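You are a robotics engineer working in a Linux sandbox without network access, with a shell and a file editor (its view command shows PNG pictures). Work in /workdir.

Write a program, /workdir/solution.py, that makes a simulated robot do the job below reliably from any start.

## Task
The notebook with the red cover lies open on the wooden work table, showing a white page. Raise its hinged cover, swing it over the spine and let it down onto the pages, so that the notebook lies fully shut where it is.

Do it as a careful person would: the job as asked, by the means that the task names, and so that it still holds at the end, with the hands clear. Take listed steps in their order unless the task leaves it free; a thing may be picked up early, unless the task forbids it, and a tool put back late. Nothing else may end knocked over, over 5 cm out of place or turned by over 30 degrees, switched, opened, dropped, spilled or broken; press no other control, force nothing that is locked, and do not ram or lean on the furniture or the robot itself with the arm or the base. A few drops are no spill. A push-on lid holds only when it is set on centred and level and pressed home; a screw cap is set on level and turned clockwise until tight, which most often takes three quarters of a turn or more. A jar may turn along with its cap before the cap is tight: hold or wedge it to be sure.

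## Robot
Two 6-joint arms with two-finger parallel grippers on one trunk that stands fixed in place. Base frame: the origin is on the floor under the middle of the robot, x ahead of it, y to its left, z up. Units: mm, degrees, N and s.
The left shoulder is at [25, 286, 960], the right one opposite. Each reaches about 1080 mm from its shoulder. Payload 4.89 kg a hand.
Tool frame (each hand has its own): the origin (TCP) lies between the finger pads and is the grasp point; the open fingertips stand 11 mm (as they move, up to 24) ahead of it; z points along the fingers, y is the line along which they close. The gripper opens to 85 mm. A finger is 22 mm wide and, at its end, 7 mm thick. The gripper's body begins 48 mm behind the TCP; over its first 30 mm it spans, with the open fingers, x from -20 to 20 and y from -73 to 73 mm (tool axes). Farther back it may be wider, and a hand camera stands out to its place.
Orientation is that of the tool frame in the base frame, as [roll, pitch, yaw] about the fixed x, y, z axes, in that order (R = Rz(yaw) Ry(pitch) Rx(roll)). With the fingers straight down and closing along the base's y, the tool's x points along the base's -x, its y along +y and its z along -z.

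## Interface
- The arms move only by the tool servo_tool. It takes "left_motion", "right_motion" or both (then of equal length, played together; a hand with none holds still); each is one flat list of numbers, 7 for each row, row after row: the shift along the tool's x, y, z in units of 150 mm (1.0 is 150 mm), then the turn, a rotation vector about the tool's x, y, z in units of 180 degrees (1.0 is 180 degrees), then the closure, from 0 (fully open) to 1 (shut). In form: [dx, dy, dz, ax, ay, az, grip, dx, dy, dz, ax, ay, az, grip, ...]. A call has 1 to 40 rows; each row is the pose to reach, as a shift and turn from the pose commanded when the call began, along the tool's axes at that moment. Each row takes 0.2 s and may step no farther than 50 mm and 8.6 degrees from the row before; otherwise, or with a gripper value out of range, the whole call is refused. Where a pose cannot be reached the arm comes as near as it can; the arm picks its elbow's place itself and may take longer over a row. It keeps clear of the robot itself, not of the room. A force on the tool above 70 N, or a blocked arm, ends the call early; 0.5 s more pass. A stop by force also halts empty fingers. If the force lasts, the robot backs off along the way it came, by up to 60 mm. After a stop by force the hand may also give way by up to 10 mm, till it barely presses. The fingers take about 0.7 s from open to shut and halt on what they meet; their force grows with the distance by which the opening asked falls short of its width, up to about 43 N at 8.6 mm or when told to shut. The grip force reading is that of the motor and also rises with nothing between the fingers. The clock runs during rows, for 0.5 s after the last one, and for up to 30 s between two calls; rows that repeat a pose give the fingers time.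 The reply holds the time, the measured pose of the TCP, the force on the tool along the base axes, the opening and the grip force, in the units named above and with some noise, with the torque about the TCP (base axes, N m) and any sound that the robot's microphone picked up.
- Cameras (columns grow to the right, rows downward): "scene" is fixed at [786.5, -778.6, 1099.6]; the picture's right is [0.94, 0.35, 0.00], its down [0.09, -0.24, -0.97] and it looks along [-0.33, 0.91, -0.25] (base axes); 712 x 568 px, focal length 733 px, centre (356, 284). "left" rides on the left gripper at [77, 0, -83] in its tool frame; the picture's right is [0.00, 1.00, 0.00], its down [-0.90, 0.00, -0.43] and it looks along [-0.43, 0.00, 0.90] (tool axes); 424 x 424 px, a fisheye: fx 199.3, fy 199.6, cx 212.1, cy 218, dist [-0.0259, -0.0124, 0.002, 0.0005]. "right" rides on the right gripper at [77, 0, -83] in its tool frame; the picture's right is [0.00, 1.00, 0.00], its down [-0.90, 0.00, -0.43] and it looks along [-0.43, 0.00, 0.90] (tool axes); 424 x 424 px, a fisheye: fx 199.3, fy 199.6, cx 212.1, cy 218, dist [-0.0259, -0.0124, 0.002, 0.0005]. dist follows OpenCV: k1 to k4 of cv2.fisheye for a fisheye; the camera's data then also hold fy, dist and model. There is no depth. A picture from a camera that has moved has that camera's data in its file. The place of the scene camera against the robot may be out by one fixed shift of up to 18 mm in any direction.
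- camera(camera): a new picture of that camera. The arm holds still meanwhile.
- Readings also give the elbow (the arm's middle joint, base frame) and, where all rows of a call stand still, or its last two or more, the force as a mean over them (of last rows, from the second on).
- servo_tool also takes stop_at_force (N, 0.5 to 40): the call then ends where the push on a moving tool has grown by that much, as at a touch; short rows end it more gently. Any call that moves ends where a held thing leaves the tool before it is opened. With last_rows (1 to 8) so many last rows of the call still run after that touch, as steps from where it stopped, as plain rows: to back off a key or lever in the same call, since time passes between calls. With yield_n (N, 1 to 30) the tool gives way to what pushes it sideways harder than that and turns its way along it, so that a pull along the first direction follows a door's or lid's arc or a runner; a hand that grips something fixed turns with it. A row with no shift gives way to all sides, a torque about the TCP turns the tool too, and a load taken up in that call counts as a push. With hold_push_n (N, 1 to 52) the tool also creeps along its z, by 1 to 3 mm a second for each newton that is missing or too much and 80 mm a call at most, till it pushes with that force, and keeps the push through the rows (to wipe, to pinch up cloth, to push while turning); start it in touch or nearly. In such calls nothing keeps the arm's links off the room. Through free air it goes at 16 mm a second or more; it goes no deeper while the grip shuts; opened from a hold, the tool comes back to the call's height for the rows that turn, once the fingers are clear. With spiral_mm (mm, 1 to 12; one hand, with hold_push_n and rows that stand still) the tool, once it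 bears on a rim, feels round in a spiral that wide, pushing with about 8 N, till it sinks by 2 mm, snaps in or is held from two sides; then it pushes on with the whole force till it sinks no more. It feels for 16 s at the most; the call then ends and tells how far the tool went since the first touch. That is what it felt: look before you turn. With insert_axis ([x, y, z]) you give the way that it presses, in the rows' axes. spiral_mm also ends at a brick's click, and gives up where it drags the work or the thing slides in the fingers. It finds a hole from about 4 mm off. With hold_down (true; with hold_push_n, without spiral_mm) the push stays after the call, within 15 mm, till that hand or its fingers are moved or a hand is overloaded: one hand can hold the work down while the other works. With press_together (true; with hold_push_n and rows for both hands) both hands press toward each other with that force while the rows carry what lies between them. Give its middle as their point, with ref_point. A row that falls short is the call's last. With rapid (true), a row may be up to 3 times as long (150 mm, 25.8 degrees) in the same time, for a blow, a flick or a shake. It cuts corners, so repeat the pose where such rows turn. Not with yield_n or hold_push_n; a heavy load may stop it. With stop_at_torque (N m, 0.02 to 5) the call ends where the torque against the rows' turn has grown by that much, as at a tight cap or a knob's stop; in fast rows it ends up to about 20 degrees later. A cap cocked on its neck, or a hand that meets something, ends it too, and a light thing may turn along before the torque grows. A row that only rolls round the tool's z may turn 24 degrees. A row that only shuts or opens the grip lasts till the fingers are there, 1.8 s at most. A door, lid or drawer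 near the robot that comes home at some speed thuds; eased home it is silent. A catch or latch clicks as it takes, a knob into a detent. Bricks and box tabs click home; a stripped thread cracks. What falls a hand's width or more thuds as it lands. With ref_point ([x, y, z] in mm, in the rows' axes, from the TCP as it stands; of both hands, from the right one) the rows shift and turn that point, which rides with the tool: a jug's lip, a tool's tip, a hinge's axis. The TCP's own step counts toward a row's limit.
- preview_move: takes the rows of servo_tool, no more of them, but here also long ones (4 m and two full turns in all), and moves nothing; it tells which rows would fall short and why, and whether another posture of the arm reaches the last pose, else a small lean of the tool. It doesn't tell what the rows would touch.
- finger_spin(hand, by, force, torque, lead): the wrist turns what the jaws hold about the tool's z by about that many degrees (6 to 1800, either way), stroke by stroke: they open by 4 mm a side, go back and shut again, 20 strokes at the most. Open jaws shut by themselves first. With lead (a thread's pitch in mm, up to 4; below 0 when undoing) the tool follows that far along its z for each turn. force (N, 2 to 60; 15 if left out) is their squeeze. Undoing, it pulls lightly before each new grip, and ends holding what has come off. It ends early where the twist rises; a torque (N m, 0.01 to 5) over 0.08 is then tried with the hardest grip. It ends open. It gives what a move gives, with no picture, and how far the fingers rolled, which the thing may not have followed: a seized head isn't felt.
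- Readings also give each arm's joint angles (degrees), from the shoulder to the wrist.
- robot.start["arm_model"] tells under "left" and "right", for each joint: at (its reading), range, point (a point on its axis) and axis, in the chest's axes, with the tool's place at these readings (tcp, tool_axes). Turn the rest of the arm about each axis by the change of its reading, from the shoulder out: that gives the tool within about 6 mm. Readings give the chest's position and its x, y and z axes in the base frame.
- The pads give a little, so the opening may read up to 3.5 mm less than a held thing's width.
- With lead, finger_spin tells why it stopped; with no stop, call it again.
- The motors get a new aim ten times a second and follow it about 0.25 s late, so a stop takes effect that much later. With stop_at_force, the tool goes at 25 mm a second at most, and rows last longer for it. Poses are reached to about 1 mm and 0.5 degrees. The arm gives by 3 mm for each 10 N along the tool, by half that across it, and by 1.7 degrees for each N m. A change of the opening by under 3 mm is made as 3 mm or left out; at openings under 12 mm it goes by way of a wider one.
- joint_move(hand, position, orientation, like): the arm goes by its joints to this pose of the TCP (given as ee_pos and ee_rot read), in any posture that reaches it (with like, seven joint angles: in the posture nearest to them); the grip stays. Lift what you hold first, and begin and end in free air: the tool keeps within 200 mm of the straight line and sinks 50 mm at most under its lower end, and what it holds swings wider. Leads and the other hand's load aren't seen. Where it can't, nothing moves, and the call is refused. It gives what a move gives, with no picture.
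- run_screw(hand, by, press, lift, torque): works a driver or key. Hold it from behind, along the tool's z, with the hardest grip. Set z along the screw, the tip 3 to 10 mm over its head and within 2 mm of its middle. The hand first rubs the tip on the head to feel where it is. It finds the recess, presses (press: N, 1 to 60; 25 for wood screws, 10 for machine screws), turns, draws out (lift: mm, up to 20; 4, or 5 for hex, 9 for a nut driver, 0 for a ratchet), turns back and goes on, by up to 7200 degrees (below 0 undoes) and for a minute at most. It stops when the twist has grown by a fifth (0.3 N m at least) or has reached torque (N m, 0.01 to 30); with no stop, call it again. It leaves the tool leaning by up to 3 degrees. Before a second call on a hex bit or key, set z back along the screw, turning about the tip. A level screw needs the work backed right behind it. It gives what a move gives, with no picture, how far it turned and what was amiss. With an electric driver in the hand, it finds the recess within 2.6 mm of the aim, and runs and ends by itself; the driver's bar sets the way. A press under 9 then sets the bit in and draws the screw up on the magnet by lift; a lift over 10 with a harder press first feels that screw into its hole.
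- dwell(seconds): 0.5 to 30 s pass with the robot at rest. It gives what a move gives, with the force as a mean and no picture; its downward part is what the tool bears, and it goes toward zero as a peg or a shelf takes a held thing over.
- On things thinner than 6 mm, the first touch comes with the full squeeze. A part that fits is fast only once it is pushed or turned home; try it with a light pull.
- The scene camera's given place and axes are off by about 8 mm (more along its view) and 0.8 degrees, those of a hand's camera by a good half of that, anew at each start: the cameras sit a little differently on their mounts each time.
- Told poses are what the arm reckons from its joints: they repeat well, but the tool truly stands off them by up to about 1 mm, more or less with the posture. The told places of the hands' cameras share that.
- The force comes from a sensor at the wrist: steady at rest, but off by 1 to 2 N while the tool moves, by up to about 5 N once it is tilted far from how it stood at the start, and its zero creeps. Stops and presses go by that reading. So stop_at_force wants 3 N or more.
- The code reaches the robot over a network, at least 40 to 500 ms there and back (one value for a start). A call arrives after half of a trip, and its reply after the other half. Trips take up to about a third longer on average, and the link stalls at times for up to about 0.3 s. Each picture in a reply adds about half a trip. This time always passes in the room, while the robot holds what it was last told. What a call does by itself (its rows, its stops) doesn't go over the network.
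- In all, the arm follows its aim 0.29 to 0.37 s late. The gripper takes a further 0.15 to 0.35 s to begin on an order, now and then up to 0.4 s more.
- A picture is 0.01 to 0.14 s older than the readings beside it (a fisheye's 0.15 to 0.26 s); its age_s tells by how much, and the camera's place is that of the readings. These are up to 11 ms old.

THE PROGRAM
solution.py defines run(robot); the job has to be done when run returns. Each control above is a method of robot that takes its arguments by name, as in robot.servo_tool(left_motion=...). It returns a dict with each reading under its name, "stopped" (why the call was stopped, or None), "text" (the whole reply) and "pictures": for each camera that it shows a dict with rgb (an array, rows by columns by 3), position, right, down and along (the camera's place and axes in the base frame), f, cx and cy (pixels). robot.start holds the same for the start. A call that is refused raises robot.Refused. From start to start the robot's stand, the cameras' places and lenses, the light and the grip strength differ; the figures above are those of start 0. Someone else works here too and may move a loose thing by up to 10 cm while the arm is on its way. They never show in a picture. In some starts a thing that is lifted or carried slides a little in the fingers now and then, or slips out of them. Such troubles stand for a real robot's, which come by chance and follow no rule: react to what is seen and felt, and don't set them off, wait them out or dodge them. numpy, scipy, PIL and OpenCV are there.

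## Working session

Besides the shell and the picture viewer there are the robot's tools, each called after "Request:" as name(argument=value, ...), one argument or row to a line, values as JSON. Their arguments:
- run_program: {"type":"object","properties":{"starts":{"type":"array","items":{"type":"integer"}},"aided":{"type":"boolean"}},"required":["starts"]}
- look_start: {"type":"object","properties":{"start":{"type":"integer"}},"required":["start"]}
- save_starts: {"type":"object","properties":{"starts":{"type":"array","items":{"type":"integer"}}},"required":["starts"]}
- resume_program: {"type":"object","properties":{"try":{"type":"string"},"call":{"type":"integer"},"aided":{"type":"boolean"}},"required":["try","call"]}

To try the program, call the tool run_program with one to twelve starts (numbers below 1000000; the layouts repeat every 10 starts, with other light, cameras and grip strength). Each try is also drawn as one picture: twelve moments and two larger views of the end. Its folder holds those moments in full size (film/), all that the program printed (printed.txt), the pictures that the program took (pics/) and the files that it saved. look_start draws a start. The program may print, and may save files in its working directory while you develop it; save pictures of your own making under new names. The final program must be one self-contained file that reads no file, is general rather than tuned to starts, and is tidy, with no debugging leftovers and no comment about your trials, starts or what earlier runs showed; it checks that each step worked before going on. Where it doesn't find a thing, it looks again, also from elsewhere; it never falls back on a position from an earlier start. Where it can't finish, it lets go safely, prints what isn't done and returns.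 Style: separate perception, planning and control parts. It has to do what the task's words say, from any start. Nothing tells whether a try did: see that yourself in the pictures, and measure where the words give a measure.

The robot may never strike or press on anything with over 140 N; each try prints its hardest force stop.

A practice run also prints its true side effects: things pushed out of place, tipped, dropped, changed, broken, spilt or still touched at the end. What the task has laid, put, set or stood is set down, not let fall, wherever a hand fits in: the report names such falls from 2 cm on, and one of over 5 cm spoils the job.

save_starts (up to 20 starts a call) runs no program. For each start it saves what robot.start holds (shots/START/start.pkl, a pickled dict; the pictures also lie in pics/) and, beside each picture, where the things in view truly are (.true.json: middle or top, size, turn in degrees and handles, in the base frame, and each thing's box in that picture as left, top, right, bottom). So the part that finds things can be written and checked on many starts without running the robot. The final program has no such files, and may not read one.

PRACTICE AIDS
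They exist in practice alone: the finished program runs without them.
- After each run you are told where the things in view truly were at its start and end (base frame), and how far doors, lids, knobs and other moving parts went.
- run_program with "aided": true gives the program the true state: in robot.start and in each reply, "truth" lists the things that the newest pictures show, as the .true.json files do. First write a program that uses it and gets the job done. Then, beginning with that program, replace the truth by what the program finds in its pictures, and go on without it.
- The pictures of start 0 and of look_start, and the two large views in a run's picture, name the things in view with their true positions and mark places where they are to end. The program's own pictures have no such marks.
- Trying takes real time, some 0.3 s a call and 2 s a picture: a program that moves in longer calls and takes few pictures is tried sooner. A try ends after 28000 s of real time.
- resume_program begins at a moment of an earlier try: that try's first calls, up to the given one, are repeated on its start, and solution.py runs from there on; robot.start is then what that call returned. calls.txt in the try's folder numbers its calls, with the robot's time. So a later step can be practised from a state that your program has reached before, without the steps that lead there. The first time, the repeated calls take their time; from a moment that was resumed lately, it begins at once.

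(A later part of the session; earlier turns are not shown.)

Request:
run_program(
  starts=[40010,51121,62232,73343,84454,95565,106676,417787,628898,939909],
)

```text
start 40010: the program ran to its end; ended at 64 s after 40 calls; force stops 0; side effects: none; picture: runs/022_start40010/film.png
truly, at the start (base frame, mm): notebook cover middle [660.0, -145.0, 729.0], turned to 178.0 degrees (shut 0.0, open 178.0); notebook middle [660.0, 20.0, 723.0], turned 90.0 degrees; fresh tissue middle [829.0, 200.0, 721.0], its own corners [[781.0, 255.0, 721.0], [770.0, 156.0, 720.0], [873.0, 145.0, 720.0], [882.0, 244.0, 720.0]], 100% lying open; spoon middle [840.0, 315.0, 729.0], turned 6.0 degrees
truly, at the end (base frame, mm): notebook cover middle [660.0, 20.0, 726.0], turned to -0.0 degrees (shut 0.0, open 178.0); notebook middle [660.0, 20.0, 723.0], turned 90.0 degrees; tape label middle [730.0, -152.0, 722.0], turned -99.0 degrees; tape label middle [762.0, -152.0, 723.0], turned -86.0 degrees; tape label middle [794.0, -152.0, 722.0], turned -79.0 degrees; tongs middle [915.0, -75.0, 735.0], turned 4.0 degrees; fresh tissue middle [829.0, 200.0, 721.0], its own corners [[781.0, 255.0, 721.0], [770.0, 156.0, 720.0], [873.0, 145.0, 720.0], [882.0, 244.0, 720.0]], 100% lying open; marker pen middle [990.0, -10.0, 729.0], turned -15.0 degrees; tin lid middle [995.0, 200.0, 769.0], turned -50.0 degrees; empty tin middle [995.0, 200.0, 747.0], turned -50.0 degrees; spoon middle [840.0, 315.0, 729.0], turned 6.0 degrees; tin lid middle [1062.0, 125.0, 769.0], turned -10.0 degrees; empty tin middle [1062.0, 125.0, 747.0], turned -10.0 degrees
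truly, parts that move: notebook cover turns from 0 (shut) to 178 (open) degrees: 178 at the start, -0 to 178 on the way, -0 at the end
Done: the notebook lies shut.

start 51121: the program ran to its end; ended at 67 s after 40 calls; force stops 0; side effects: none; picture: runs/022_start51121/film.png
truly, at the start (base frame, mm): notebook cover middle [710.0, -145.0, 729.0], turned to 178.0 degrees (shut 0.0, open 178.0); tape label middle [812.0, -152.0, 723.0], turned -86.0 degrees; notebook middle [710.0, 20.0, 723.0], turned 90.0 degrees; tape label middle [844.0, -152.0, 722.0], turned -79.0 degrees
truly, at the end (base frame, mm): notebook cover middle [710.0, 20.0, 726.0], turned to -0.0 degrees (shut 0.0, open 178.0); notebook middle [710.0, 20.0, 723.0], turned 90.0 degrees; tape label middle [780.0, -152.0, 722.0], turned -99.0 degrees; tape label middle [812.0, -152.0, 723.0], turned -86.0 degrees; tape label middle [844.0, -152.0, 722.0], turned -79.0 degrees; fresh tissue middle [879.0, 200.0, 721.0], its own corners [[831.0, 255.0, 721.0], [820.0, 156.0, 720.0], [923.0, 145.0, 720.0], [932.0, 244.0, 720.0]], 100% lying open; tongs middle [965.0, -75.0, 735.0], turned 4.0 degrees; marker pen middle [1040.0, -10.0, 729.0], turned -15.0 degrees; tin lid middle [1045.0, 200.0, 769.0], turned -50.0 degrees; empty tin middle [1045.0, 200.0, 747.0], turned -50.0 degrees; spoon middle [890.0, 315.0, 729.0], turned 6.0 degrees; tin lid middle [1112.0, 125.0, 769.0], turned -10.0 degrees; empty tin middle [1112.0, 125.0, 747.0], turned -10.0 degrees
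truly, parts that move: notebook cover turns from 0 (shut) to 178 (open) degrees: 178 at the start, -0 to 178 on the way, -0 at the end
Done: the notebook lies shut.

start 62232: the program ran to its end; ended at 65 s after 40 calls; force stops 0; side effects: none; picture: runs/022_start62232/film.png
truly, at the start (base frame, mm): notebook cover middle [710.0, -95.0, 729.0], turned to 178.0 degrees (shut 0.0, open 178.0); notebook middle [710.0, 70.0, 723.0], turned 90.0 degrees; fresh tissue middle [879.0, 250.0, 721.0], its own corners [[831.0, 305.0, 721.0], [820.0, 206.0, 720.0], [923.0, 195.0, 720.0], [932.0, 295.0, 720.0]], 100% lying open
truly, at the end (base frame, mm): notebook cover middle [710.0, 70.0, 726.0], turned to -0.0 degrees (shut 0.0, open 178.0); notebook middle [710.0, 70.0, 723.0], turned 90.0 degrees; tape label middle [780.0, -102.0, 722.0], turned -99.0 degrees; tape label middle [812.0, -102.0, 723.0], turned -86.0 degrees; tape label middle [844.0, -102.0, 722.0], turned -79.0 degrees; tongs middle [965.0, -25.0, 735.0], turned 4.0 degrees; fresh tissue middle [879.0, 250.0, 721.0], its own corners [[831.0, 305.0, 721.0], [820.0, 206.0, 720.0], [923.0, 195.0, 720.0], [932.0, 295.0, 720.0]], 100% lying open; marker pen middle [1040.0, 40.0, 729.0], turned -15.0 degrees; tin lid middle [1045.0, 250.0, 769.0], turned -50.0 degrees; empty tin middle [1045.0, 250.0, 747.0], turned -50.0 degrees; spoon middle [890.0, 365.0, 729.0], turned 6.0 degrees; tin lid middle [1112.0, 175.0, 769.0], turned -10.0 degrees; empty tin middle [1112.0, 175.0, 747.0], turned -10.0 degrees
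truly, parts that move: notebook cover turns from 0 (shut) to 178 (open) degrees: 178 at the start, -0 to 178 on the way, -0 at the end
Note: the cover was heard to land.
Done: the notebook lies shut.

start 73343: the program ran to its end; ended at 71 s after 40 calls; force stops 0; side effects: none; picture: runs/022_start73343/film.png
truly, at the start (base frame, mm): notebook cover middle [660.0, -145.0, 729.0], turned to 178.0 degrees (shut 0.0, open 178.0); tape label middle [762.0, -152.0, 723.0], turned -86.0 degrees; notebook middle [660.0, 20.0, 723.0], turned 90.0 degrees; tape label middle [794.0, -152.0, 722.0], turned -79.0 degrees
truly, at the end (base frame, mm): notebook cover middle [660.0, 20.0, 726.0], turned to -0.0 degrees (shut 0.0, open 178.0); notebook middle [660.0, 20.0, 723.0], turned 90.0 degrees; tape label middle [730.0, -152.0, 722.0], turned -99.0 degrees; tape label middle [762.0, -152.0, 723.0], turned -86.0 degrees; tape label middle [794.0, -152.0, 722.0], turned -79.0 degrees; tongs middle [915.0, -75.0, 735.0], turned 4.0 degrees; fresh tissue middle [829.0, 200.0, 721.0], its own corners [[781.0, 255.0, 721.0], [770.0, 156.0, 720.0], [873.0, 145.0, 720.0], [882.0, 244.0, 720.0]], 100% lying open; marker pen middle [990.0, -10.0, 729.0], turned -15.0 degrees; tin lid middle [995.0, 200.0, 769.0], turned -50.0 degrees; empty tin middle [995.0, 200.0, 747.0], turned -50.0 degrees; spoon middle [840.0, 315.0, 729.0], turned 6.0 degrees; tin lid middle [1062.0, 125.0, 769.0], turned -10.0 degrees; empty tin middle [1062.0, 125.0, 747.0], turned -10.0 degrees
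truly, parts that move: notebook cover turns from 0 (shut) to 178 (open) degrees: 178 at the start, -0 to 178 on the way, -0 at the end
Done: the notebook lies shut.

start 84454: the program ran to its end; ended at 76 s after 40 calls; force stops 0; side effects: none; picture: runs/022_start84454/film.png
truly, at the start (base frame, mm): notebook cover middle [710.0, -145.0, 729.0], turned to 178.0 degrees (shut 0.0, open 178.0); notebook middle [710.0, 20.0, 723.0], turned 90.0 degrees
truly, at the end (base frame, mm): notebook cover middle [710.0, 20.0, 726.0], turned to -0.0 degrees (shut 0.0, open 178.0); notebook middle [710.0, 20.0, 723.0], turned 90.0 degrees; tape label middle [780.0, -152.0, 722.0], turned -99.0 degrees; tape label middle [812.0, -152.0, 723.0], turned -86.0 degrees; tape label middle [844.0, -152.0, 722.0], turned -79.0 degrees; tongs middle [965.0, -75.0, 735.0], turned 4.0 degrees; fresh tissue middle [879.0, 200.0, 721.0], its own corners [[831.0, 255.0, 721.0], [820.0, 156.0, 720.0], [923.0, 145.0, 720.0], [932.0, 244.0, 720.0]], 100% lying open; marker pen middle [1040.0, -10.0, 729.0], turned -15.0 degrees; tin lid middle [1045.0, 200.0, 769.0], turned -50.0 degrees; empty tin middle [1045.0, 200.0, 747.0], turned -50.0 degrees; spoon middle [890.0, 315.0, 729.0], turned 6.0 degrees; tin lid middle [1112.0, 125.0, 769.0], turned -10.0 degrees; empty tin middle [1112.0, 125.0, 747.0], turned -10.0 degrees
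truly, parts that move: notebook cover turns from 0 (shut) to 178 (open) degrees: 178 at the start, -0 to 178 on the way, -0 at the end
Done: the notebook lies shut.

start 95565: the program ran to its end; ended at 69 s after 40 calls; force stops 0; side effects: none; picture: runs/022_start95565/film.png
truly, at the start (base frame, mm): notebook cover middle [710.0, -95.0, 729.0], turned to 178.0 degrees (shut 0.0, open 178.0); fresh tissue middle [879.0, 250.0, 721.0], its own corners [[831.0, 305.0, 721.0], [820.0, 206.0, 720.0], [923.0, 195.0, 720.0], [932.0, 294.0, 720.0]], 100% lying open; notebook middle [710.0, 70.0, 723.0], turned 90.0 degrees; spoon middle [890.0, 365.0, 729.0], turned 6.0 degrees; tape label middle [812.0, -102.0, 723.0], turned -86.0 degrees
truly, at the end (base frame, mm): notebook cover middle [710.0, 70.0, 726.0], turned to -0.0 degrees (shut 0.0, open 178.0); notebook middle [710.0, 70.0, 723.0], turned 90.0 degrees; tape label middle [780.0, -102.0, 722.0], turned -99.0 degrees; tape label middle [812.0, -102.0, 723.0], turned -86.0 degrees; tape label middle [844.0, -102.0, 722.0], turned -79.0 degrees; tongs middle [965.0, -25.0, 735.0], turned 4.0 degrees; fresh tissue middle [879.0, 250.0, 721.0], its own corners [[831.0, 305.0, 721.0], [820.0, 206.0, 720.0], [923.0, 195.0, 720.0], [932.0, 294.0, 720.0]], 100% lying open; marker pen middle [1040.0, 40.0, 729.0], turned -15.0 degrees; tin lid middle [1045.0, 250.0, 769.0], turned -50.0 degrees; empty tin middle [1045.0, 250.0, 747.0], turned -50.0 degrees; spoon middle [890.0, 365.0, 729.0], turned 6.0 degrees; tin lid middle [1112.0, 175.0, 769.0], turned -10.0 degrees; empty tin middle [1112.0, 175.0, 747.0], turned -10.0 degrees
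truly, parts that move: notebook cover turns from 0 (shut) to 178 (open) degrees: 178 at the start, -0 to 178 on the way, -0 at the end
Done: the notebook lies shut.

start 106676: the program ran to its end; ended at 70 s after 40 calls; force stops 0; side effects: none; picture: runs/022_start106676/film.png
truly, at the start (base frame, mm): notebook cover middle [660.0, -145.0, 729.0], turned to 178.0 degrees (shut 0.0, open 178.0)
truly, at the end (base frame, mm): notebook cover middle [660.0, 20.0, 726.0], turned to -0.0 degrees (shut 0.0, open 178.0); notebook middle [660.0, 20.0, 723.0], turned 90.0 degrees; tape label middle [730.0, -152.0, 722.0], turned -99.0 degrees; tape label middle [762.0, -152.0, 723.0], turned -86.0 degrees; tape label middle [794.0, -152.0, 722.0], turned -79.0 degrees; tongs middle [915.0, -75.0, 735.0], turned 4.0 degrees; fresh tissue middle [829.0, 200.0, 721.0], its own corners [[781.0, 255.0, 721.0], [770.0, 156.0, 720.0], [873.0, 145.0, 720.0], [882.0, 244.0, 720.0]], 100% lying open; marker pen middle [990.0, -10.0, 729.0], turned -15.0 degrees; tin lid middle [995.0, 200.0, 769.0], turned -50.0 degrees; empty tin middle [995.0, 200.0, 747.0], turned -50.0 degrees; spoon middle [840.0, 315.0, 729.0], turned 6.0 degrees; tin lid middle [1062.0, 125.0, 769.0], turned -10.0 degrees; empty tin middle [1062.0, 125.0, 747.0], turned -10.0 degrees
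truly, parts that move: notebook cover turns from 0 (shut) to 178 (open) degrees: 178 at the start, -0 to 178 on the way, -0 at the end
Done: the notebook lies shut.

start 417787: the program ran to its end; ended at 87 s after 40 calls; force stops 0; side effects: none; picture: runs/022_start417787/film.png
truly, at the start (base frame, mm): notebook cover middle [710.0, -145.0, 729.0], turned to 178.0 degrees (shut 0.0, open 178.0); tape label middle [812.0, -152.0, 723.0], turned -86.0 degrees; notebook middle [710.0, 20.0, 723.0], turned 90.0 degrees; tape label middle [844.0, -152.0, 722.0], turned -79.0 degrees
truly, at the end (base frame, mm): notebook cover middle [710.0, 20.0, 726.0], turned to -0.0 degrees (shut 0.0, open 178.0); notebook middle [710.0, 20.0, 723.0], turned 90.0 degrees; tape label middle [780.0, -152.0, 722.0], turned -99.0 degrees; tape label middle [812.0, -152.0, 723.0], turned -86.0 degrees; tape label middle [844.0, -152.0, 722.0], turned -79.0 degrees; tongs middle [965.0, -75.0, 735.0], turned 4.0 degrees; fresh tissue middle [879.0, 200.0, 721.0], its own corners [[831.0, 255.0, 721.0], [820.0, 156.0, 720.0], [923.0, 145.0, 720.0], [932.0, 244.0, 720.0]], 100% lying open; marker pen middle [1040.0, -10.0, 729.0], turned -15.0 degrees; tin lid middle [1045.0, 200.0, 769.0], turned -50.0 degrees; empty tin middle [1045.0, 200.0, 747.0], turned -50.0 degrees; spoon middle [890.0, 315.0, 729.0], turned 6.0 degrees; tin lid middle [1112.0, 125.0, 769.0], turned -10.0 degrees; empty tin middle [1112.0, 125.0, 747.0], turned -10.0 degrees
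truly, parts that move: notebook cover turns from 0 (shut) to 178 (open) degrees: 178 at the start, -0 to 178 on the way, -0 at the end
Done: the notebook lies shut.

start 628898: the program ran to its end; ended at 78 s after 40 calls; force stops 0; side effects: none; picture: runs/022_start628898/film.png
truly, at the start (base frame, mm): notebook cover middle [710.0, -95.0, 729.0], turned to 178.0 degrees (shut 0.0, open 178.0); notebook middle [710.0, 70.0, 723.0], turned 90.0 degrees
truly, at the end (base frame, mm): notebook cover middle [710.0, 70.0, 726.0], turned to -0.0 degrees (shut 0.0, open 178.0); notebook middle [710.0, 70.0, 723.0], turned 90.0 degrees; tape label middle [780.0, -102.0, 722.0], turned -99.0 degrees; tape label middle [812.0, -102.0, 723.0], turned -86.0 degrees; tape label middle [844.0, -102.0, 722.0], turned -79.0 degrees; tongs middle [965.0, -25.0, 735.0], turned 4.0 degrees; fresh tissue middle [879.0, 250.0, 721.0], its own corners [[831.0, 305.0, 721.0], [820.0, 206.0, 720.0], [923.0, 195.0, 720.0], [932.0, 295.0, 720.0]], 100% lying open; marker pen middle [1040.0, 40.0, 729.0], turned -15.0 degrees; tin lid middle [1045.0, 250.0, 769.0], turned -50.0 degrees; empty tin middle [1045.0, 250.0, 747.0], turned -50.0 degrees; spoon middle [890.0, 365.0, 729.0], turned 6.0 degrees; tin lid middle [1112.0, 175.0, 769.0], turned -10.0 degrees; empty tin middle [1112.0, 175.0, 747.0], turned -10.0 degrees
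truly, parts that move: notebook cover turns from 0 (shut) to 178 (open) degrees: 178 at the start, -0 to 178 on the way, -0 at the end
Done: the notebook lies shut.

start 939909: the program ran to its end; ended at 71 s after 40 calls; force stops 0; side effects: none; picture: runs/022_start939909/film.png
truly, at the start (base frame, mm): notebook cover middle [710.0, -145.0, 729.0], turned to 178.0 degrees (shut 0.0, open 178.0)
truly, at the end (base frame, mm): notebook cover middle [710.0, 20.0, 726.0], turned to -0.0 degrees (shut 0.0, open 178.0); notebook middle [710.0, 20.0, 723.0], turned 90.0 degrees; tape label middle [780.0, -152.0, 722.0], turned -99.0 degrees; tape label middle [812.0, -152.0, 723.0], turned -86.0 degrees; tape label middle [844.0, -152.0, 722.0], turned -79.0 degrees; tongs middle [965.0, -75.0, 735.0], turned 4.0 degrees; fresh tissue middle [879.0, 200.0, 721.0], its own corners [[831.0, 255.0, 721.0], [820.0, 156.0, 720.0], [923.0, 145.0, 720.0], [932.0, 245.0, 720.0]], 100% lying open; marker pen middle [1040.0, -10.0, 729.0], turned -15.0 degrees; tin lid middle [1045.0, 200.0, 769.0], turned -50.0 degrees; empty tin middle [1045.0, 200.0, 747.0], turned -50.0 degrees; spoon middle [890.0, 315.0, 729.0], turned 6.0 degrees; tin lid middle [1112.0, 125.0, 769.0], turned -10.0 degrees; empty tin middle [1112.0, 125.0, 747.0], turned -10.0 degrees
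truly, parts that move: notebook cover turns from 0 (shut) to 178 (open) degrees: 178 at the start, -0 to 178 on the way, -0 at the end
Done: the notebook lies shut.
```

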